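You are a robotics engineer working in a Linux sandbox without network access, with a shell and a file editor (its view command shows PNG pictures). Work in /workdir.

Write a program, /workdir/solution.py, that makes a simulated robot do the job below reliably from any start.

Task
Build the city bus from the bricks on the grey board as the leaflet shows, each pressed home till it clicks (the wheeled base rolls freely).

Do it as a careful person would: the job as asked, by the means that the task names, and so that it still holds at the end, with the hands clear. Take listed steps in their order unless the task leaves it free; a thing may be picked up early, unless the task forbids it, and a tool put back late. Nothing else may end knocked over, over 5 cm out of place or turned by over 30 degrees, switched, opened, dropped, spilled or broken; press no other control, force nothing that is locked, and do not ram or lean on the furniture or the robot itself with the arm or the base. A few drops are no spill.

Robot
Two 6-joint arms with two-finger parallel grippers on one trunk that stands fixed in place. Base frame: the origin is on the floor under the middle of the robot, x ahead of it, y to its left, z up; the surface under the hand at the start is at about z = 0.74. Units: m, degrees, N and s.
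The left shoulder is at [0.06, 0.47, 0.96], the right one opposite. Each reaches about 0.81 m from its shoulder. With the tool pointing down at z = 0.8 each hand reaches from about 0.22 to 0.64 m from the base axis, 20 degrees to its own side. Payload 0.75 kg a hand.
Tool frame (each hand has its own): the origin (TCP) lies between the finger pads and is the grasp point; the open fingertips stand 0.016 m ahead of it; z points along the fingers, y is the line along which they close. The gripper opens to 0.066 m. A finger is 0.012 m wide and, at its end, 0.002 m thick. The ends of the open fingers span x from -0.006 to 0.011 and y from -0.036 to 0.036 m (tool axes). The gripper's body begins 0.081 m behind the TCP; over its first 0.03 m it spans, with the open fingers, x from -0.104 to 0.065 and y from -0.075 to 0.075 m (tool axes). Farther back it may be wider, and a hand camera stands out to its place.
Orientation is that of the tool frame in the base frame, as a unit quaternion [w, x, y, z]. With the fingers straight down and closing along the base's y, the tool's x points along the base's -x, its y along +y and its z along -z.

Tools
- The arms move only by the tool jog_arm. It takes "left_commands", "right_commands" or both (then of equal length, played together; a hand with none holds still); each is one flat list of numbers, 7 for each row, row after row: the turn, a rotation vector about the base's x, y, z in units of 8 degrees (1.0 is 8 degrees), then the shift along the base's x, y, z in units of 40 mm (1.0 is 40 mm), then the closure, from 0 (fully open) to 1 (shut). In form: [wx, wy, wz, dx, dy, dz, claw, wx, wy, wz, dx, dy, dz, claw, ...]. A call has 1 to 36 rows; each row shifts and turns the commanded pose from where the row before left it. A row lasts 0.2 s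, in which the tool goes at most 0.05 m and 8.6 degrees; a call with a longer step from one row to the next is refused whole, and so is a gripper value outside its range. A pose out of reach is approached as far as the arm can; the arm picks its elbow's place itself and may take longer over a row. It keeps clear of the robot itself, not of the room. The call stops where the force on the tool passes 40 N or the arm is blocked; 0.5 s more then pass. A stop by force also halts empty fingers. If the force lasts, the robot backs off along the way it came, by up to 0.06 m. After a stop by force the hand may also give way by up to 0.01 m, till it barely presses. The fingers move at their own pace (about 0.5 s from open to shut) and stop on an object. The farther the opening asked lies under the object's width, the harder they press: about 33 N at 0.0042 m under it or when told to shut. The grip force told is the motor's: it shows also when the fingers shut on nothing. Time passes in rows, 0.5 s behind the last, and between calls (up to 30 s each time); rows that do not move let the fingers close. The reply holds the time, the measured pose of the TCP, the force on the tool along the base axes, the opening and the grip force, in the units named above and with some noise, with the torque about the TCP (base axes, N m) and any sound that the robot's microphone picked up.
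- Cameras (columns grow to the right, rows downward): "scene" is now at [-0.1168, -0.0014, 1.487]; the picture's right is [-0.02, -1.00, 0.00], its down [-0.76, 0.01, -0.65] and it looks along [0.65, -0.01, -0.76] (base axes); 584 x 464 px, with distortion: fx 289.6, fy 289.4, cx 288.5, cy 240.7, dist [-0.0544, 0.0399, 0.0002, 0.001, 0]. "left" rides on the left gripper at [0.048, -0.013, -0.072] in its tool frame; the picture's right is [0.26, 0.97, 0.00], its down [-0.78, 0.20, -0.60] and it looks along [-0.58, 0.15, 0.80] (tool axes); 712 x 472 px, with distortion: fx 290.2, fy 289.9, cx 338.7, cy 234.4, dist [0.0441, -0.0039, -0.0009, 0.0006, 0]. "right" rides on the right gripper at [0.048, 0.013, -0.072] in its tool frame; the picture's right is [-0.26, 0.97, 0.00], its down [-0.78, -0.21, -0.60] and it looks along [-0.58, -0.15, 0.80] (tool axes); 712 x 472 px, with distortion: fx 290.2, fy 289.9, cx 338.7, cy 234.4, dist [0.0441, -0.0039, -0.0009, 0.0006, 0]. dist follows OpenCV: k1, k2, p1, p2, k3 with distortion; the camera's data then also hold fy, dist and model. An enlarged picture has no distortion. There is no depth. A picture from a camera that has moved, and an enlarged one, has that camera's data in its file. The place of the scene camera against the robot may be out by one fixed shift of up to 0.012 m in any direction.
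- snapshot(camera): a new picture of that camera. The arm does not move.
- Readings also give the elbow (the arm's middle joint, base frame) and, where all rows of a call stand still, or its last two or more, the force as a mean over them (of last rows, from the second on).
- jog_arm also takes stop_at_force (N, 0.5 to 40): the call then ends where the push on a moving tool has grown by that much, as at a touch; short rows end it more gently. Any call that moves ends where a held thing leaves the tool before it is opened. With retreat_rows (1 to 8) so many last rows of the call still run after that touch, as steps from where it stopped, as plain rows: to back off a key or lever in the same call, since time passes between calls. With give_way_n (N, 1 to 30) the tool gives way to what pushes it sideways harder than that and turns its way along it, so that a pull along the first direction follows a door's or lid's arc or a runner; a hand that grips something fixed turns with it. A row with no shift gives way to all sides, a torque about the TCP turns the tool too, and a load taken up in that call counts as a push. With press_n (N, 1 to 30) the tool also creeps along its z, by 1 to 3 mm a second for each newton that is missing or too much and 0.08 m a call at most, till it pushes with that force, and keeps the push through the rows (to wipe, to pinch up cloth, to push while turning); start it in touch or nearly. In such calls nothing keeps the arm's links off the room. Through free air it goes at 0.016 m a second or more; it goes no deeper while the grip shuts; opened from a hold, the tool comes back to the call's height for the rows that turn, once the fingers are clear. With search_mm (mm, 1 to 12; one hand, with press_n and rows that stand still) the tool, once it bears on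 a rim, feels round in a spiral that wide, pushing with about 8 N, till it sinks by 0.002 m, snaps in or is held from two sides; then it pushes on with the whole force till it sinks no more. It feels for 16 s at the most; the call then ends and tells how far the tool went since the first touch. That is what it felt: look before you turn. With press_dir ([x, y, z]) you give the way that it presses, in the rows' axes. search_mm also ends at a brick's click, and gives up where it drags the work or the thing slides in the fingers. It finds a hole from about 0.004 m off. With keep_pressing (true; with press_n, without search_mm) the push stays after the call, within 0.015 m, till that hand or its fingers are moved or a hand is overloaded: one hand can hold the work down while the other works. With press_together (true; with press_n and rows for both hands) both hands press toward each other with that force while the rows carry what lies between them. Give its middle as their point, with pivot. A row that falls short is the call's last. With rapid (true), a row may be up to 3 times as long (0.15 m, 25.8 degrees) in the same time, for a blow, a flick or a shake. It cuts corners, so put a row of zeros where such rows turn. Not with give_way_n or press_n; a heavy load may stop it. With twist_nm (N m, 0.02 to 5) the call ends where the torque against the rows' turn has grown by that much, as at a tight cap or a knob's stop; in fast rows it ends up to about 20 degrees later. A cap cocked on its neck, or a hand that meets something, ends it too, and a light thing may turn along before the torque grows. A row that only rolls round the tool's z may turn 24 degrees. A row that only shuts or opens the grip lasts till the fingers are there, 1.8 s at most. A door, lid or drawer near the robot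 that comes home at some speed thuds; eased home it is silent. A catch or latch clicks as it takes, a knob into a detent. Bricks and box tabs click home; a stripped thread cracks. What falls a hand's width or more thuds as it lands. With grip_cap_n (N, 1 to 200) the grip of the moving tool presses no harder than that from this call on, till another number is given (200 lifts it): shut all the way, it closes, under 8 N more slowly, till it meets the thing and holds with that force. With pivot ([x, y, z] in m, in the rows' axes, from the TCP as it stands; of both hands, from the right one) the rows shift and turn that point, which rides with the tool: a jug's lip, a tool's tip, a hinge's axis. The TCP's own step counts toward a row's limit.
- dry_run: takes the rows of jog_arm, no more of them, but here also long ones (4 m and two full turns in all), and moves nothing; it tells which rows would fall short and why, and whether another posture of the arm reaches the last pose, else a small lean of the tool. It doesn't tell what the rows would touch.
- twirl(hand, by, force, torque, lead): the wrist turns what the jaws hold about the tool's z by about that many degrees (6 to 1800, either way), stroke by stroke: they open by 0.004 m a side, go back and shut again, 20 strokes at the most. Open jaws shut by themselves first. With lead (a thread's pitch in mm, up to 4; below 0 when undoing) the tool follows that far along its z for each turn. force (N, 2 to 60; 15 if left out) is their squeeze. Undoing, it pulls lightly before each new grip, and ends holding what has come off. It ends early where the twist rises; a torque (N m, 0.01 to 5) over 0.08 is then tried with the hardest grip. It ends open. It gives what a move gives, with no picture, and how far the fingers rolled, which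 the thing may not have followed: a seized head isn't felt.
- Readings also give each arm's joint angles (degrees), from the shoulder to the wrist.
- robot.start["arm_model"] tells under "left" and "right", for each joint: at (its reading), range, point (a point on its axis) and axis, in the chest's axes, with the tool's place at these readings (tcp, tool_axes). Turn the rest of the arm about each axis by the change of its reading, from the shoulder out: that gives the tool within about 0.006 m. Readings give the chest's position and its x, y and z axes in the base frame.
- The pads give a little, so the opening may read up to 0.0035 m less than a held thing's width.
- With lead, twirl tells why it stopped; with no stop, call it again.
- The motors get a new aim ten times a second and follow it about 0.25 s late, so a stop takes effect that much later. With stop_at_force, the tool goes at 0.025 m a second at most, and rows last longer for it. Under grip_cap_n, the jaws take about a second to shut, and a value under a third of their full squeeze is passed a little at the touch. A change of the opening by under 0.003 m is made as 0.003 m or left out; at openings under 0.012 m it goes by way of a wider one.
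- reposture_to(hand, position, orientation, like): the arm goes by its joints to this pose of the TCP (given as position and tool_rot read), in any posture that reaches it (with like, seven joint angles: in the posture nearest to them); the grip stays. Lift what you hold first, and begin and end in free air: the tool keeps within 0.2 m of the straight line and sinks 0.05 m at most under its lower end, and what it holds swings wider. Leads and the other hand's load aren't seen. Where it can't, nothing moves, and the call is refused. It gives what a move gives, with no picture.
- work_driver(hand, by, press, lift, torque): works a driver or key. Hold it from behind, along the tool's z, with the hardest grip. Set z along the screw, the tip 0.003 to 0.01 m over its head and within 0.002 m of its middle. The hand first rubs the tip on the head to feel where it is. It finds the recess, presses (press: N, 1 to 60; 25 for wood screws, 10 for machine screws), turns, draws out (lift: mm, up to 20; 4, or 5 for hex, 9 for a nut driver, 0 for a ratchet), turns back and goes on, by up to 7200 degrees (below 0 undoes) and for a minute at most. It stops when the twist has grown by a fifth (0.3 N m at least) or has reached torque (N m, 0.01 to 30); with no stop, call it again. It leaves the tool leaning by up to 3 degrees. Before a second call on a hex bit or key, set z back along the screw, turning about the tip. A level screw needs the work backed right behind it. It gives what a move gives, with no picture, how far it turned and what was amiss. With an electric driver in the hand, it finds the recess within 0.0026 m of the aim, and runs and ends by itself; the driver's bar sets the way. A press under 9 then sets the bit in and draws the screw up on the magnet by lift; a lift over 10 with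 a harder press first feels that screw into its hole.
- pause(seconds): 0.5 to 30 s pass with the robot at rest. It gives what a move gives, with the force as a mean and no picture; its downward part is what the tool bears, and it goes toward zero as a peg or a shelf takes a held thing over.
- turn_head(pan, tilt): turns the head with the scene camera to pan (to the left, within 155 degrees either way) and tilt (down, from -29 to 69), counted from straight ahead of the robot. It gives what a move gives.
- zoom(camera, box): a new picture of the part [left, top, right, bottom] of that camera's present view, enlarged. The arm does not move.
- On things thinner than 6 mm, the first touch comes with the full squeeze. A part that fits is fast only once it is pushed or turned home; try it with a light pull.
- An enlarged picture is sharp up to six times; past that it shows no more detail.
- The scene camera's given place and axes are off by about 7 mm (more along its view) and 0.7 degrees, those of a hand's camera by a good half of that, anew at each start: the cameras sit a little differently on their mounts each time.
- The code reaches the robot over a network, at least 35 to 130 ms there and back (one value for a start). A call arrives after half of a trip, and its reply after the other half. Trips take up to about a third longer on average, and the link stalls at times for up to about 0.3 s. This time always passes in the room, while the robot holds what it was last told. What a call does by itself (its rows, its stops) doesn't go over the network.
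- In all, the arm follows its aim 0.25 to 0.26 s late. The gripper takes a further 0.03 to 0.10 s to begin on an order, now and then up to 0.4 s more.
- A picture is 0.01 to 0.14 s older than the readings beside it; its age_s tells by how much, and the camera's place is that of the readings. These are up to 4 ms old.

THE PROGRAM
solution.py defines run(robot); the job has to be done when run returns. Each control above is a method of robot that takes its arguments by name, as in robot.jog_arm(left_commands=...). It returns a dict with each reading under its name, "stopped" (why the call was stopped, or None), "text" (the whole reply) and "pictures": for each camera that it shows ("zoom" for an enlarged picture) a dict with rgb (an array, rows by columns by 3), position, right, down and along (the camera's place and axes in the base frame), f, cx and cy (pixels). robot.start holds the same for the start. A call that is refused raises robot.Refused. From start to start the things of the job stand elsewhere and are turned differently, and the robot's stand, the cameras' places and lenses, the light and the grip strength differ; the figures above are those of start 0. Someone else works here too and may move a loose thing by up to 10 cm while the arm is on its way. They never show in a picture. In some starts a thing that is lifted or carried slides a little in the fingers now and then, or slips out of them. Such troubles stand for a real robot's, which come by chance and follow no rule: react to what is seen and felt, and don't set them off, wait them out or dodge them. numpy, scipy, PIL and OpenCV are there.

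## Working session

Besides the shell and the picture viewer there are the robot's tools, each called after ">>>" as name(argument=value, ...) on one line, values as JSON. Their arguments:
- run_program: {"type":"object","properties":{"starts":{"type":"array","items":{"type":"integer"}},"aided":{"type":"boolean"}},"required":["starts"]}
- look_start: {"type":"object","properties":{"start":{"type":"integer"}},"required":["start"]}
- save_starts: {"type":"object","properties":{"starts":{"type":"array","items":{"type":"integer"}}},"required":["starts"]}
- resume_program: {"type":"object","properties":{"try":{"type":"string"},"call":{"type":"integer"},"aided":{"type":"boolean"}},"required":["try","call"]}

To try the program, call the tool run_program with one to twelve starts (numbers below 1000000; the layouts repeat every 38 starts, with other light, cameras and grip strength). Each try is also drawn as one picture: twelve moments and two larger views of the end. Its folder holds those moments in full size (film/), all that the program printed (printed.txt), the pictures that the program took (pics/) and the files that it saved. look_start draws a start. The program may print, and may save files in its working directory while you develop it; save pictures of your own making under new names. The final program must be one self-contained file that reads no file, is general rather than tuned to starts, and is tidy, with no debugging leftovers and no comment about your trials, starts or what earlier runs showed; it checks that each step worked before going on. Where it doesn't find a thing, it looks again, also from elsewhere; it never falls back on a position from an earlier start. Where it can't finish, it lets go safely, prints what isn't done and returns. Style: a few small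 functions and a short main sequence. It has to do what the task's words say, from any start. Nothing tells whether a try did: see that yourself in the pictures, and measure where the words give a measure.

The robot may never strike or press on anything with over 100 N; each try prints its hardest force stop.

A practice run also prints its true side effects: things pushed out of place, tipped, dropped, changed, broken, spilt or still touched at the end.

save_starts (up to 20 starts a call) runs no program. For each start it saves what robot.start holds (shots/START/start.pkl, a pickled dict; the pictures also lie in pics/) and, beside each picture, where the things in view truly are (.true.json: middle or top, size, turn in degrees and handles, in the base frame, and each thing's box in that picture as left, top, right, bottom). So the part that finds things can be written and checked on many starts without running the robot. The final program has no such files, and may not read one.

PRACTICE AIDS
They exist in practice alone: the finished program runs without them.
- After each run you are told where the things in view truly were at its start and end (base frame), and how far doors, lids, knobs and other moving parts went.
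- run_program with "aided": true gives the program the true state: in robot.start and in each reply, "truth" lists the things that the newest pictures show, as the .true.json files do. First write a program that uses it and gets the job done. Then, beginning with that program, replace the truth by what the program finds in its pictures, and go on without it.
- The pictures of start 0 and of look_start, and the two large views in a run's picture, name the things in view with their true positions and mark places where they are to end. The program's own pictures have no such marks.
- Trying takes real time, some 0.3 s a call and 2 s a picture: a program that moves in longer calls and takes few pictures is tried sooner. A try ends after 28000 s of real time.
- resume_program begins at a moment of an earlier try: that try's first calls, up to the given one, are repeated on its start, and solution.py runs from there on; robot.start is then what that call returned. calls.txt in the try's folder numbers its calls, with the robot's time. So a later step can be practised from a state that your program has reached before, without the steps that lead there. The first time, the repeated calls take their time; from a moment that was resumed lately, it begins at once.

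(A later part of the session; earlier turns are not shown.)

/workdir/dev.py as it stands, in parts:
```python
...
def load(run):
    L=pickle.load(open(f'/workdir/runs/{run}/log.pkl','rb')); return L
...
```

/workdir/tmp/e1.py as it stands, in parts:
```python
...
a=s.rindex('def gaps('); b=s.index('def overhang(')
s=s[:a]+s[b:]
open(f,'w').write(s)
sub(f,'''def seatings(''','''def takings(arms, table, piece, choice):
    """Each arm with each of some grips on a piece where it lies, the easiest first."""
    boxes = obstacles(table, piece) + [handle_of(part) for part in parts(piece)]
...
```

>>> run_program(starts=[20,21,22,23,24,25])

```text
start 20: the program ran to its end; ended at 1258 s after 694 calls; force stops 6, the hardest at 40 N; side effects: none; picture: runs/021_start20/film.png
truly, at the start (base frame, m): black wheeled base middle [0.634, -0.265, 0.764], turned 103.0 degrees; blue one-by-eight brick middle [0.362, -0.231, 0.752], turned 95.0 degrees; blue one-by-eight brick middle [0.47, 0.239, 0.758], turned 21.0 degrees; red two-by-four sloped brick middle [0.458, -0.138, 0.758], turned 179.0 degrees; yellow one-by-four window frame middle [0.523, -0.317, 0.767], turned -90.0 degrees; yellow one-by-four window frame middle [0.625, 0.201, 0.767], turned -173.0 degrees; white one-by-four window frame middle [0.637, 0.271, 0.767], turned 117.0 degrees; white one-by-four window frame middle [0.577, 0.45, 0.761], turned 82.0 degrees; red four-by-four building plate middle [0.524, 0.332, 0.751], turned 51.0 degrees; red four-by-four building plate middle [0.4, -0.359, 0.75], turned 52.0 degrees; yellow one-by-two brick middle [0.398, 0.426, 0.755], turned 100.0 degrees; building board middle [0.535, 0.03, 0.743], turned -90.0 degrees; toy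 wheel middle [0.58, -0.21, 0.76], turned to -0.0 degrees (shut 0.0, open 360.0); toy wheel middle [0.659, -0.193, 0.76], turned to -0.0 degrees (shut 0.0, open 360.0); toy wheel middle [0.609, -0.337, 0.76], turned to -0.0 degrees (shut 0.0, open 360.0)
truly, at the end (base frame, m): black wheeled base middle [0.634, -0.265, 0.764], turned 103.0 degrees; blue one-by-eight brick middle [0.615, -0.286, 0.79], turned 103.0 degrees; blue one-by-eight brick middle [0.41, -0.417, 0.752], turned -151.0 degrees; red two-by-four sloped brick middle [0.533, -0.415, 0.752], turned 134.0 degrees; yellow one-by-four window frame middle [0.624, -0.418, 0.761], turned -121.0 degrees; yellow one-by-four window frame middle [0.625, 0.201, 0.767], turned -173.0 degrees; white one-by-four window frame middle [0.637, 0.271, 0.767], turned 117.0 degrees; white one-by-four window frame middle [0.577, 0.45, 0.761], turned 82.0 degrees; red four-by-four building plate middle [0.524, 0.332, 0.751], turned 51.0 degrees; red four-by-four building plate middle [0.539, -0.116, 0.751], turned 44.0 degrees; yellow one-by-two brick middle [0.398, 0.426, 0.755], turned 100.0 degrees; toy wheel middle [0.61, -0.337, 0.76], turned to -1.2 degrees (shut 0.0, open 360.0); toy wheel middle [0.581, -0.211, 0.76], turned to -0.0 degrees (shut 0.0, open 360.0); toy wheel middle [0.688, -0.319, 0.76], turned to -1.0 degrees (shut 0.0, open 360.0)
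truly, parts that move: toy wheel turns from 0 (shut) to 360 (open) degrees: -0 at the start, -0 to 4.4 on the way, 3.2 at the end; toy wheel turns from 0 (shut) to 360 (open) degrees: -0 at the start, -0 to 2.1 on the way, 1.6 at the end; toy wheel turns from 0 (shut) to 360 (open) degrees: -0 at the start, -0.9 to 3.2 on the way, -0.5 at the end; toy wheel turns from 0 (shut) to 360 (open) degrees: -0 at the start, -1.1 to -0 on the way, -1 at the end; toy wheel turns from 0 (shut) to 360 (open) degrees: 1.2 at the start, 1 to 3.3 on the way, 2.1 at the end; toy wheel turns from 0 (shut) to 360 (open) degrees: 1.2 at the start, 1 to 1.2 on the way, 1 at the end; toy wheel turns from 0 (shut) to 360 (open) degrees: 0.7 at the start, -1 to 0.7 on the way, -1 at the end; toy wheel turns from 0 (shut) to 360 (open) degrees: -0.9 at the start, -1.2 to -0.9 on the way, -1.2 at the end
Setback: the right arm was stopped: stopped in row 6 (right hand): the force on the tool passed its limit at 40 N (the readings are from after the stop); the commanded pose is now the measured one.
Setback: the right arm was stopped: stopped in row 4 (right hand): the force on the tool passed its limit at 40 N (the readings are from after the stop); the commanded pose is now the measured one.
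Setback: the right arm was stopped: stopped in row 6 (right hand): the force on the tool passed its limit at 40 N (the readings are from after the stop); the commanded pose is now the measured one.
Setback: the right arm was stopped: stopped in row 5 (right hand): the force on the tool passed its limit at 40 N (the readings are from after the stop); the commanded pose is now the measured one.
Setback: the right arm was stopped: stopped in row 5 (right hand): the force on the tool passed its limit at 40 N (the readings are from after the stop); the commanded pose is now the measured one.
Setback: the right arm was stopped: stopped in row 5 (right hand): the force on the tool passed its limit at 40 N (the readings are from after the stop); the commanded pose is now the measured one.
Setback: neither hand gets at the blue 1x8 brick.
Setback: neither hand gets at the blue 1x8 brick.
Setback: neither hand gets at the blue 1x8 brick.
Setback: neither hand gets at the blue 1x8 brick.
Setback: neither hand gets at the blue 1x8 brick.
Setback: neither hand gets at the blue 1x8 brick.
Setback: neither hand gets at the blue 1x8 brick.
Setback: neither hand gets at the blue 1x8 brick.
Setback: neither hand gets at the blue 1x8 brick.
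Setback: neither hand gets at the blue 1x8 brick.
Not done: the blue 1x8 brick is not on the bus; the red sloped brick is not on the bus; the yellow window is not on the bus; the yellow window is not on the bus; the white window is not on the bus; the white window is not on the bus; the red 4x4 plate is not on the bus; the red 4x4 plate is not on the bus; the yellow 1x2 brick is not on the bus.

start 21: the program ran to its end; ended at 2281 s after 1008 calls; force stops 6, the hardest at 47 N; side effects: none; picture: runs/021_start21/film.png
truly, at the start (base frame, m): black wheeled base middle [0.63, -0.279, 0.764], turned 87.0 degrees; blue one-by-eight brick middle [0.371, -0.284, 0.758], turned 87.0 degrees; blue one-by-eight brick middle [0.39, 0.28, 0.758], turned -113.0 degrees; red two-by-four sloped brick middle [0.589, -0.16, 0.758], turned 92.0 degrees; yellow one-by-four window frame middle [0.533, -0.224, 0.767], turned -34.0 degrees; yellow one-by-four window frame middle [0.504, 0.124, 0.767], turned -175.0 degrees; white one-by-four window frame middle [0.471, 0.289, 0.767], turned 24.0 degrees; white one-by-four window frame middle [0.675, 0.279, 0.767], turned 39.0 degrees; red four-by-four building plate middle [0.484, 0.195, 0.751], turned 137.0 degrees; red four-by-four building plate middle [0.433, -0.36, 0.751], turned -104.0 degrees; yellow one-by-two brick middle [0.569, 0.228, 0.758], turned 161.0 degrees; building board middle [0.523, -0.016, 0.743], turned -93.0 degrees; toy wheel middle [0.593, -0.212, 0.76], turned to -0.0 degrees (shut 0.0, open 360.0); toy wheel middle [0.586, -0.342, 0.76], turned to -0.0 degrees (shut 0.0, open 360.0)
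truly, at the end (base frame, m): black wheeled base middle [0.473, -0.126, 0.764], turned 170.0 degrees; blue one-by-eight brick middle [0.485, -0.152, 0.79], turned 170.0 degrees; blue one-by-eight brick middle [0.493, -0.105, 0.79], turned 170.0 degrees; red two-by-four sloped brick middle [0.41, -0.115, 0.79], turned 170.0 degrees; yellow one-by-four window frame middle [0.485, -0.152, 0.819], turned 170.0 degrees; yellow one-by-four window frame middle [0.493, -0.105, 0.819], turned 170.0 degrees; white one-by-four window frame middle [0.434, -0.119, 0.819], turned -100.0 degrees; white one-by-four window frame middle [0.544, -0.139, 0.819], turned -100.0 degrees; red four-by-four building plate middle [0.457, -0.123, 0.841], turned -10.0 degrees; red four-by-four building plate middle [0.52, -0.134, 0.841], turned -100.0 degrees; yellow one-by-two brick middle [0.57, 0.228, 0.758], turned 161.0 degrees; toy wheel middle [0.402, -0.154, 0.76], turned to -109.0 degrees (shut 0.0, open 360.0); toy wheel middle [0.53, -0.177, 0.76], turned to -76.6 degrees (shut 0.0, open 360.0)
truly, parts that move: toy wheel turns from 0 (shut) to 360 (open) degrees: -0 at the start, -0.4 to 21.2 on the way, 20.8 at the end; toy wheel turns from 0 (shut) to 360 (open) degrees: -0 at the start, -0.4 to -0 on the way, -0.4 at the end; toy wheel turns from 0 (shut) to 360 (open) degrees: -0 at the start, -0 to -0 on the way, -0 at the end; toy wheel turns from 0 (shut) to 360 (open) degrees: -0 at the start, -0.1 to -0 on the way, -0.1 at the end; toy wheel turns from 0 (shut) to 360 (open) degrees: -0.1 at the start, -0.1 to -0.1 on the way, -0.1 at the end; toy wheel turns from 0 (shut) to 360 (open) degrees: 4.2 at the start, 4.2 to 5.3 on the way, 5.3 at the end; toy wheel turns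 from 0 (shut) to 360 (open) degrees: 1.5 at the start, 1.5 to 1.8 on the way, 1.8 at the end; toy wheel turns from 0 (shut) to 360 (open) degrees: 4.2 at the start, 4.2 to 4.2 on the way, 4.2 at the end
Setback: the red sloped brick is not where it was.
Setback: the red 4x4 plate is not where it was.
Setback: the black wheeled base does not stand on its wheels.
Setback: the right arm was stopped: stopped in row 26 (right hand): the force on the tool passed its limit at 43 N (the readings are from after the stop); the commanded pose is now the measured one.
Setback: the right arm falls short of its aim.
Setback: the black wheeled base is not where it was.
Setback: the black wheeled base is not where it was.
Setback: the black wheeled base is not where it was.
Setback: the black wheeled base is not where it was.
Setback: the black wheeled base is not where it was.
Setback: the black wheeled base is not where it was.
Setback: the black wheeled base is not where it was.
Setback: the black wheeled base is not where it was.
Setback: the right arm falls short of its aim.
Setback: the right arm was stopped: stopped in row 5 (right hand): the force on the tool passed its limit at 41 N (the readings are from after the stop); the commanded pose is now the measured one.
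Setback: the right arm falls short of its aim.
Not done: the red 4x4 plate is not on the bus; the yellow 1x2 brick is not on the bus; the bus is not seen standing as built.

start 22: the program ran to its end; ended at 1342 s after 710 calls; force stops 1, the hardest at 40 N; side effects: none; picture: runs/021_start22/film.png
truly, at the start (base frame, m): black wheeled base middle [0.629, -0.188, 0.764], turned 66.0 degrees; blue one-by-eight brick middle [0.372, -0.186, 0.757], turned 125.0 degrees; blue one-by-eight brick middle [0.522, 0.241, 0.758], turned 130.0 degrees; red two-by-four sloped brick middle [0.458, -0.138, 0.758], turned 179.0 degrees; yellow one-by-four window frame middle [0.397, -0.34, 0.767], turned 179.0 degrees; yellow one-by-four window frame middle [0.449, 0.2, 0.767], turned -90.0 degrees; white one-by-four window frame middle [0.502, 0.381, 0.767], turned 73.0 degrees; white one-by-four window frame middle [0.504, 0.463, 0.761], turned -6.0 degrees; red four-by-four building plate middle [0.631, 0.359, 0.751], turned 179.0 degrees; red four-by-four building plate middle [0.524, -0.343, 0.751], turned 1.0 degrees; yellow one-by-two brick middle [0.608, 0.259, 0.758], turned -101.0 degrees; toy wheel middle [0.566, -0.231, 0.76], turned to -0.0 degrees (shut 0.0, open 360.0); building board middle [0.535, 0.03, 0.743], turned -90.0 degrees; toy wheel middle [0.618, -0.112, 0.76], turned to -0.0 degrees (shut 0.0, open 360.0); toy wheel middle [0.64, -0.263, 0.76], turned to -0.0 degrees (shut 0.0, open 360.0)
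truly, at the end (base frame, m): black wheeled base middle [0.533, -0.241, 0.764], turned 106.0 degrees; blue one-by-eight brick middle [0.514, -0.263, 0.79], turned 106.0 degrees; blue one-by-eight brick middle [0.56, -0.25, 0.79], turned -74.0 degrees; red two-by-four sloped brick middle [0.516, -0.18, 0.79], turned 105.0 degrees; yellow one-by-four window frame middle [0.514, -0.263, 0.819], turned -74.0 degrees; yellow one-by-four window frame middle [0.56, -0.251, 0.819], turned -75.0 degrees; white one-by-four window frame middle [0.522, -0.203, 0.819], turned -165.0 degrees; white one-by-four window frame middle [0.552, -0.311, 0.819], turned -165.0 degrees; red four-by-four building plate middle [0.528, -0.226, 0.841], turned -75.0 degrees; red four-by-four building plate middle [0.546, -0.288, 0.841], turned 106.0 degrees; yellow one-by-two brick middle [0.522, -0.203, 0.854], turned -165.0 degrees; toy wheel middle [0.512, -0.315, 0.76], turned to -74.7 degrees (shut 0.0, open 360.0); toy wheel middle [0.477, -0.19, 0.76], turned to -64.1 degrees (shut 0.0, open 360.0); toy wheel middle [0.554, -0.168, 0.76], turned to -22.5 degrees (shut 0.0, open 360.0)
truly, parts that move: toy wheel turns from 0 (shut) to 360 (open) degrees: -0 at the start, -0 to -0 on the way, -0 at the end; toy wheel turns from 0 (shut) to 360 (open) degrees: -0 at the start, -0 to -0 on the way, -0 at the end; toy wheel turns from 0 (shut) to 360 (open) degrees: -0 at the start, -0 to -0 on the way, -0 at the end; toy wheel turns from 0 (shut) to 360 (open) degrees: -0 at the start, -0 to -0 on the way, -0 at the end; toy wheel turns from 0 (shut) to 360 (open) degrees: 0.2 at the start, 0.2 to 0.2 on the way, 0.2 at the end; toy wheel turns from 0 (shut) to 360 (open) degrees: -0.6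 at the start, -0.6 to -0.6 on the way, -0.6 at the end; toy wheel turns from 0 (shut) to 360 (open) degrees: 0.2 at the start, 0.2 to 0.2 on the way, 0.2 at the end; toy wheel turns from 0 (shut) to 360 (open) degrees: -0.7 at the start, -0.7 to -0.7 on the way, -0.7 at the end
The bus is built, and every piece has clicked home.

start 23: the program ran to its end; ended at 1222 s after 578 calls; force stops 1, the hardest at 53 N; side effects: none; picture: runs/021_start23/film.png
truly, at the start (base frame, m): black wheeled base middle [0.578, -0.242, 0.764], turned -91.0 degrees; blue one-by-eight brick middle [0.415, -0.435, 0.755], turned -145.0 degrees; blue one-by-eight brick middle [0.571, 0.199, 0.758], turned 158.0 degrees; red two-by-four sloped brick middle [0.457, -0.193, 0.758], turned 177.0 degrees; yellow one-by-four window frame middle [0.429, -0.334, 0.767], turned -121.0 degrees; yellow one-by-four window frame middle [0.62, 0.134, 0.767], turned -15.0 degrees; white one-by-four window frame middle [0.401, 0.212, 0.767], turned 75.0 degrees; white one-by-four window frame middle [0.465, 0.302, 0.767], turned 54.0 degrees; red four-by-four building plate middle [0.497, 0.405, 0.745], turned 150.0 degrees; red four-by-four building plate middle [0.551, -0.376, 0.751], turned -74.0 degrees; yellow one-by-two brick middle [0.674, 0.217, 0.758], turned -98.0 degrees; toy wheel middle [0.539, -0.177, 0.76], turned to 0.0 degrees (shut 0.0, open 360.0); building board middle [0.537, -0.027, 0.743], turned -91.0 degrees; toy wheel middle [0.538, -0.307, 0.76], turned to 0.0 degrees (shut 0.0, open 360.0); toy wheel middle [0.619, -0.178, 0.76], turned to 0.0 degrees (shut 0.0, open 360.0); toy wheel middle [0.618, -0.308, 0.76], turned to 0.0 degrees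 (shut 0.0, open 360.0)
truly, at the end (base frame, m): black wheeled base middle [0.538, -0.324, 0.764], turned -66.0 degrees; blue one-by-eight brick middle [0.523, -0.348, 0.79], turned -66.0 degrees; blue one-by-eight brick middle [0.567, -0.328, 0.79], turned 114.0 degrees; red two-by-four sloped brick middle [0.512, -0.265, 0.79], turned 114.0 degrees; yellow one-by-four window frame middle [0.523, -0.348, 0.818], turned -66.0 degrees; yellow one-by-four window frame middle [0.552, -0.34, 0.801], turned -66.0 degrees; white one-by-four window frame middle [0.402, 0.212, 0.767], turned 75.0 degrees; white one-by-four window frame middle [0.465, 0.302, 0.767], turned 54.0 degrees; red four-by-four building plate middle [0.497, 0.405, 0.745], turned 150.0 degrees; red four-by-four building plate middle [0.576, -0.479, 0.745], turned 14.0 degrees; yellow one-by-two brick middle [0.675, 0.217, 0.758], turned -98.0 degrees; toy wheel middle [0.528, -0.399, 0.76], turned to 68.1 degrees (shut 0.0, open 360.0); toy wheel middle [0.475, -0.28, 0.76], turned to 55.6 degrees (shut 0.0, open 360.0); toy wheel middle [0.601, -0.367, 0.76], turned to 16.1 degrees (shut 0.0, open 360.0); toy wheel middle [0.549, -0.248, 0.76], turned to 28.5 degrees (shut 0.0, open 360.0)
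truly, parts that move: toy wheel turns from 0 (shut) to 360 (open) degrees: 0 at the start, 0 to 0 on the way, 0 at the end; toy wheel turns from 0 (shut) to 360 (open) degrees: 0 at the start, 0 to 1.5 on the way, 1.5 at the end; toy wheel turns from 0 (shut) to 360 (open) degrees: 0 at the start, 0 to 0 on the way, 0 at the end; toy wheel turns from 0 (shut) to 360 (open) degrees: 0 at the start, 0 to 0 on the way, 0 at the end; toy wheel turns from 0 (shut) to 360 (open) degrees: 0.5 at the start, 0.5 to 0.5 on the way, 0.5 at the end; toy wheel turns from 0 (shut) to 360 (open) degrees: 1.5 at the start, 1.5 to 1.5 on the way, 1.5 at the end; toy wheel turns from 0 (shut) to 360 (open) degrees: 0.7 at the start, 0.7 to 0.7 on the way, 0.7 at the end; toy wheel turns from 0 (shut) to 360 (open) degrees: 1 at the start, 1 to 1 on the way, 1 at the end
Setback: the blue 1x8 brick is not where it was.
Setback: the right arm was stopped: stopped in row 19 (right hand): the held thing left the tool; the commanded pose is now the measured one.
Setback: the black wheeled base is not where it was.
Setback: the yellow window is not where it was.
Setback: the right arm was stopped: stopped in row 9 (right hand): the force on the tool passed its limit at 53 N (the readings are from after the stop); the commanded pose is now the measured one.
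Setback: the yellow window is not where it was.
Setback: the yellow window is not where it was.
Setback: the yellow window is not where it was.
Setback: the yellow window is not where it was.
Setback: the yellow window is not where it was.
Setback: the yellow window is not where it was.
Setback: the right hand came down on something.
Setback: the black wheeled base is not where it was.
Setback: the black wheeled base is not where it was.
Setback: the right hand came down on something.
Setback: the right hand came down on something.
Not done: the yellow window is not on the bus; the white window is not on the bus; the white window is not on the bus; the red 4x4 plate is not on the bus; the red 4x4 plate is not on the bus; the yellow 1x2 brick is not on the bus; the bus is not seen standing as built.

start 24: the program ran to its end; ended at 1158 s after 611 calls; force stops 1, the hardest at 40 N; side effects: none; picture: runs/021_start24/film.png
truly, at the start (base frame, m): black wheeled base middle [0.581, -0.235, 0.764], turned -89.0 degrees; blue one-by-eight brick middle [0.363, -0.247, 0.752], turned 93.0 degrees; blue one-by-eight brick middle [0.371, 0.218, 0.756], turned -105.0 degrees; red two-by-four sloped brick middle [0.485, -0.172, 0.758], turned -84.0 degrees; yellow one-by-four window frame middle [0.41, -0.224, 0.767], turned -106.0 degrees; yellow one-by-four window frame middle [0.493, 0.125, 0.767], turned 50.0 degrees; white one-by-four window frame middle [0.629, 0.407, 0.761], turned -87.0 degrees; white one-by-four window frame middle [0.565, 0.194, 0.767], turned 161.0 degrees; red four-by-four building plate middle [0.656, 0.309, 0.751], turned -2.0 degrees; red four-by-four building plate middle [0.522, -0.379, 0.751], turned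 84.0 degrees; yellow one-by-two brick middle [0.449, 0.26, 0.758], turned 139.0 degrees; toy wheel middle [0.54, -0.17, 0.76], turned to 0.0 degrees (shut 0.0, open 360.0); building board middle [0.535, -0.02, 0.743], turned -90.0 degrees; toy wheel middle [0.542, -0.3, 0.76], turned to 0.0 degrees (shut 0.0, open 360.0); toy wheel middle [0.62, -0.169, 0.76], turned to 0.0 degrees (shut 0.0, open 360.0); toy wheel middle [0.622, -0.299, 0.76], turned to 0.0 degrees (shut 0.0, open 360.0)
truly, at the end (base frame, m): black wheeled base middle [0.537, -0.302, 0.764], turned -73.0 degrees; blue one-by-eight brick middle [0.518, -0.324, 0.79], turned 107.0 degrees; blue one-by-eight brick middle [0.564, -0.31, 0.79], turned 107.0 degrees; red two-by-four sloped brick middle [0.518, -0.24, 0.79], turned 107.0 degrees; yellow one-by-four window frame middle [0.518, -0.324, 0.818], turned -73.0 degrees; yellow one-by-four window frame middle [0.564, -0.31, 0.818], turned 107.0 degrees; white one-by-four window frame middle [0.557, -0.371, 0.818], turned -163.0 degrees; white one-by-four window frame middle [0.525, -0.263, 0.818], turned 17.0 degrees; red four-by-four building plate middle [0.532, -0.286, 0.841], turned -163.0 degrees; red four-by-four building plate middle [0.55, -0.348, 0.841], turned -163.0 degrees; yellow one-by-two brick middle [0.525, -0.263, 0.854], turned -164.0 degrees; toy wheel middle [0.517, -0.375, 0.76], turned to 52.3 degrees (shut 0.0, open 360.0); toy wheel middle [0.48, -0.251, 0.76], turned to 35.3 degrees (shut 0.0, open 360.0); toy wheel middle [0.557, -0.228, 0.76], turned to 24.1 degrees (shut 0.0, open 360.0)
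truly, parts that move: toy wheel turns from 0 (shut) to 360 (open) degrees: 0 at the start, 0 to 0.2 on the way, 0.2 at the end; toy wheel turns from 0 (shut) to 360 (open) degrees: 0 at the start, 0 to 0.2 on the way, 0.2 at the end; toy wheel turns from 0 (shut) to 360 (open) degrees: 0 at the start, 0 to 0.2 on the way, 0.2 at the end; toy wheel turns from 0 (shut) to 360 (open) degrees: 0 at the start, 0 to 0.2 on the way, 0.2 at the end; toy wheel turns from 0 (shut) to 360 (open) degrees: 1.1 at the start, 1.1 to 1.1 on the way, 1.1 at the end; toy wheel turns from 0 (shut) to 360 (open) degrees: 1.2 at the start, 1.2 to 1.2 on the way, 1.2 at the end; toy wheel turns from 0 (shut) to 360 (open) degrees: 1 at the start, 1 to 1 on the way, 1 at the end; toy wheel turns from 0 (shut) to 360 (open) degrees: 1.2 at the start, 1.2 to 1.2 on the way, 1.2 at the end
Setback: the right arm was stopped: stopped in row 17 (right hand): the held thing left the tool; the commanded pose is now the measured one.
Setback: the red sloped brick is not where it was.
The bus is built, and every piece has clicked home.

start 25: the program ran to its end; ended at 1120 s after 658 calls; force stops 1, the hardest at 40 N; side effects: bus on the floor; bus on the floor; bus on the floor; bus on the floor; bus on the floor; bus on the floor; picture: runs/021_start25/film.png
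truly, at the start (base frame, m): black wheeled base middle [0.57, -0.205, 0.764], turned -38.0 degrees; blue one-by-eight brick middle [0.353, -0.168, 0.758], turned -90.0 degrees; blue one-by-eight brick middle [0.501, 0.456, 0.752], turned 7.0 degrees; red two-by-four sloped brick middle [0.408, -0.138, 0.758], turned 179.0 degrees; yellow one-by-four window frame middle [0.399, -0.312, 0.767], turned -164.0 degrees; yellow one-by-four window frame middle [0.448, 0.19, 0.767], turned -135.0 degrees; white one-by-four window frame middle [0.563, 0.263, 0.767], turned -32.0 degrees; white one-by-four window frame middle [0.353, 0.297, 0.767], turned -108.0 degrees; red four-by-four building plate middle [0.472, 0.325, 0.751], turned 130.0 degrees; red four-by-four building plate middle [0.421, -0.232, 0.751], turned -88.0 degrees; yellow one-by-two brick middle [0.593, 0.344, 0.758], turned 53.0 degrees; toy wheel middle [0.494, -0.196, 0.76], turned to -0.0 degrees (shut 0.0, open 360.0); toy wheel middle [0.544, -0.133, 0.76], turned to 0.0 degrees (shut 0.0, open 360.0); building board middle [0.485, 0.03, 0.743], turned -90.0 degrees; toy wheel middle [0.596, -0.277, 0.76], turned to 0.0 degrees (shut 0.0, open 360.0); toy wheel middle [0.646, -0.214, 0.76], turned to 0.0 degrees (shut 0.0, open 360.0)
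truly, at the end (base frame, m): black wheeled base middle [0.829, -0.737, 0.046], turned 55.0 degrees; blue one-by-eight brick middle [0.821, -0.712, 0.018], turned 55.0 degrees; red two-by-four sloped brick middle [0.771, -0.775, 0.041], turned -125.0 degrees; yellow one-by-four window frame middle [0.797, -0.696, 0.012], turned 55.0 degrees; white one-by-four window frame middle [0.825, -0.647, 0.036], turned 145.0 degrees; white one-by-four window frame middle [0.761, -0.74, 0.035], turned 145.0 degrees; red four-by-four building plate middle [0.472, 0.325, 0.751], turned 129.0 degrees; yellow one-by-two brick middle [0.593, 0.344, 0.758], turned 53.0 degrees
truly, parts that move: toy wheel turns from 0 (shut) to 360 (open) degrees: -0 at the start, -0 to -0 on the way, -0 at the end; toy wheel turns from 0 (shut) to 360 (open) degrees: 0 at the start, 0 to 0 on the way, 0 at the end; toy wheel turns from 0 (shut) to 360 (open) degrees: 0 at the start, 0 to 0 on the way, 0 at the end; toy wheel turns from 0 (shut) to 360 (open) degrees: 0 at the start, 0 to 0 on the way, 0 at the end; toy wheel turns from 0 (shut) to 360 (open) degrees: 20.8 at the start, 20.8 to 20.8 on the way, 20.8 at the end; toy wheel turns from 0 (shut) to 360 (open) degrees: 17.9 at the start, 17.9 to 17.9 on the way, 17.9 at the end; toy wheel turns from 0 (shut) to 360 (open) degrees: 0 at the start, 0 to 0 on the way, 0 at the end; toy wheel turns from 0 (shut) to 360 (open) degrees: 20.8 at the start, 20.8 to 22.1 on the way, 22.1 at the end
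Setback: the red sloped brick sits askew in the fingers.
Setback: the yellow window is not where it was.
Setback: the black wheeled base is not where it was.
Setback: the right arm falls short of its aim.
Setback: the right arm falls short of its aim.
Setback: the right arm falls short of its aim.
Setback: the right arm falls short of its aim.
Setback: the right arm falls short of its aim.
Setback: the right arm falls short of its aim.
Setback: the right arm falls short of its aim.
Setback: the right arm falls short of its aim.
Setback: the right arm falls short of its aim.
Setback: the right arm falls short of its aim.
Setback: the right arm falls short of its aim.
Setback: the right arm falls short of its aim.
Setback: the right arm falls short of its aim.
Not done: the red 4x4 plate is not on the bus; the red 4x4 plate is not on the bus; the yellow 1x2 brick is not on the bus; 4 of the pieces on the bus did not click home; the bus is not seen standing as built.
```

```bash
cd /workdir
cat mont.py; sed -n 1,8p runs/021_start20/calls.txt; cat runs/021_start20/pics/100_zoom.json 2>/dev/null || ls runs/021_start20/pics | sed -n 100,104p; ls runs/021_start20/pics | wc -l; grep -c zoom runs/021_start20/calls.txt; grep -vE "^[0-9]+ [0-9.]+ s (zoom|jog_arm|reposture_to)$" runs/021_start20/calls.txt | head
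```

```text
import sys, cv2, numpy as np
out, cols, w = sys.argv[1], int(sys.argv[2]), int(sys.argv[3])
ims=[]
for f in sys.argv[4:]:
    im=cv2.imread(f); h=int(im.shape[0]*w/im.shape[1]); im=cv2.resize(im,(w,h),interpolation=cv2.INTER_AREA)
    cv2.putText(im,f.split('/')[-1][:-4],(3,14),0,0.45,(0,255,255),1); ims.append(im)
H=max(i.shape[0] for i in ims)
ims=[np.pad(i,((0,H-i.shape[0]),(0,0),(0,0))) for i in ims]
while len(ims)%cols: ims.append(np.zeros_like(ims[0]))
cv2.imwrite(out,np.vstack([np.hstack(ims[i:i+cols]) for i in range(0,len(ims),cols)]))
1 1.8 s reposture_to
2 2.0 s zoom
3 4.1 s reposture_to
4 4.2 s zoom
5 5.8 s turn_head
6 5.9 s zoom
7 7.2 s zoom
8 7.5 s zoom
{"position": [-0.1194, 0.0002, 1.4838], "right": [0.0015, -1.0, 0.0], "down": [-0.787, -0.0012, -0.617], "along": [0.617, 0.001, -0.787], "f": 2155.6, "cx": -277.5, "cy": 550.6, "age_s": 0.091}664
329
5 5.8 s turn_head
```

```bash
cd /workdir && cat > tl.py <<'E'
# tl.py run [from to] : timeline of zoom pictures (hand camera places, grouped by outing)
import sys,glob,json
J=sorted(glob.glob(f'runs/{sys.argv[1]}/pics/*_zoom.json'),key=lambda j:int(j.split('/')[-1].split('_')[0]))
C=[int(l.split()[0]) for l in open(f'runs/{sys.argv[1]}/calls.txt') if l.split()[3]=='zoom']
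lo,hi=(int(sys.argv[2]),int(sys.argv[3])) if len(sys.argv)>2 else (0,9999)
g=[]
def flush():
    if g:
        f=lambda d:'%d,%d,%d'%tuple(1000*x for x in d['position'])
        if len(sys.argv)>4: print(' '.join('p%d(%s)'%(n,f(d)) for n,c,d in g))
        else: print('call',g[0][1],'p%d-%d'%(g[0][0],g[-1][0]),len(g),f(g[0][2]),'->',f(g[-1][2]))
    g.clear()
for j,c in zip(J,C):
    d=json.load(open(j)); n=int(j.split('/')[-1].split('_')[0])
    if not lo<=n<=hi: continue
    if d['position'][2]>1.4: flush()
    else: g.append((n,c,d))
flush()
E
cat > m.sh <<'E'
#!/bin/bash
# m.sh run cols width n...
r=$1; c=$2; w=$3; shift 3; python mont.py tmp/a.png $c $w $(for n in "$@"; do f=$(printf "runs/$r/pics/%03d_zoom.png" $n); [ -f $f ] && echo $f; done)
E
chmod +x m.sh; for s in 25 20; do echo $s; python tl.py 021_start$s; done
```

```text
25
call 2 p2-4 2 304,-455,1067 -> 303,456,1068
call 24 p35-50 6 613,-249,939 -> 528,-278,872
call 52 p69-105 12 338,-215,928 -> 503,-295,900
call 92 p115-126 5 473,431,924 -> 353,52,860
call 117 p143-168 8 347,-37,928 -> 551,-300,898
call 149 p178-239 21 361,-121,930 -> 365,-118,849
call 225 p261-295 12 445,-149,926 -> 527,-228,896
call 266 p304-329 10 350,-307,949 -> 502,-315,942
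call 298 p338-338 1 423,150,949 -> 423,150,949
call 309 p350-363 6 471,230,949 -> 353,50,877
call 337 p380-399 8 348,-39,946 -> 551,-316,941
call 365 p409-419 5 350,342,947 -> 350,51,875
call 391 p436-467 12 345,-38,946 -> 497,-199,941
call 429 p476-487 5 499,288,938 -> 350,28,874
call 455 p503-523 8 371,-70,947 -> 500,-316,943
call 484 p533-559 9 464,-244,917 -> 526,-372,893
20
call 2 p2-4 2 303,-456,1067 -> 302,456,1067
call 25 p37-52 6 417,-125,928 -> 520,-367,855
call 54 p73-84 5 503,-358,945 -> 584,-450,872
call 80 p103-105 2 632,-343,894 -> 629,-318,840
call 93 p118-152 12 352,-275,926 -> 611,-332,901
call 133 p162-176 6 399,193,906 -> 397,49,832
call 161 p194-206 6 397,-68,931 -> 422,-246,860
call 190 p225-236 5 421,-242,926 -> 395,-433,854
call 217 p254-254 1 632,-341,914 -> 632,-341,914
call 228 p266-277 5 400,-429,923 -> 430,-254,857
call 255 p295-305 5 433,-257,924 -> 398,-432,855
call 282 p324-324 1 631,-341,912 -> 631,-341,912
call 293 p335-346 5 375,-382,919 -> 431,-234,857
call 320 p364-376 6 429,-278,903 -> 482,-145,842
call 348 p393-393 1 644,-262,964 -> 644,-262,964
call 359 p405-417 6 520,-362,928 -> 386,-222,860
call 388 p435-448 6 392,-225,928 -> 511,-373,855
call 417 p466-478 6 394,-428,921 -> 412,-282,857
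call 446 p496-506 5 420,-286,926 -> 361,-421,851
call 473 p524-524 1 631,-342,912 -> 631,-342,912
call 484 p535-545 5 362,-418,922 -> 412,-284,856
call 510 p562-572 5 416,-281,926 -> 367,-424,854
call 536 p589-601 6 363,-424,918 -> 415,-283,858
call 563 p617-629 6 415,-280,926 -> 365,-425,852
call 590 p644-654 5 362,-424,919 -> 414,-283,855
call 615 p670-680 5 412,-282,926 -> 365,-426,851
call 640 p696-696 1 634,-347,911 -> 634,-347,911
```

```bash
cd /workdir && python tl.py 021_start25 530 600 v; sed -n 482,545p runs/021_start25/calls.txt | tr '\n' ';' | sed 's/ s / /g; s/jog_arm/j/g'; ./m.sh 021_start25 4 400 $(seq 531 562)
```

```text
p533(464,-244,917) p536(464,-244,850) p538(465,-245,837) p541(466,-245,867) p543(528,-365,974) p545(529,-350,935) p548(527,-351,927) p556(527,-371,891) p559(526,-372,893)
482 916.0 j;483 917.2 j;484 917.3 zoom;485 920.4 j;486 920.5 zoom;487 923.0 j;488 923.1 zoom;489 924.9 j;490 926.5 j;491 926.6 zoom;492 932.8 j;493 932.9 zoom;494 936.2 j;495 936.2 zoom;496 940.1 j;497 941.1 j;498 941.2 zoom;499 943.7 j;500 944.7 j;501 945.7 j;502 946.7 j;503 948.5 j;504 950.1 j;505 951.1 j;506 951.2 zoom;507 958.1 j;508 959.5 j;509 959.6 zoom;510 966.8 j;511 968.2 j;512 970.2 j;513 971.2 j;514 972.8 j;515 973.6 j;516 974.4 j;517 975.3 j;518 976.9 j;519 977.9 j;520 978.7 j;521 978.8 zoom;522 978.9 zoom;523 979.0 zoom;524 979.1 zoom;525 979.3 zoom;526 984.6 j;527 985.4 j;528 987.2 j;529 988.1 j;530 988.9 j;531 990.6 j;532 990.7 zoom;533 990.8 zoom;534 990.9 zoom;535 991.1 zoom;536 992.1 j;537 993.0 j;538 994.6 j;539 995.5 j;540 996.7 j;541 997.8 j;542 999.4 j;543 999.5 zoom;544 999.6 zoom;545 999.7 zoom;
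```

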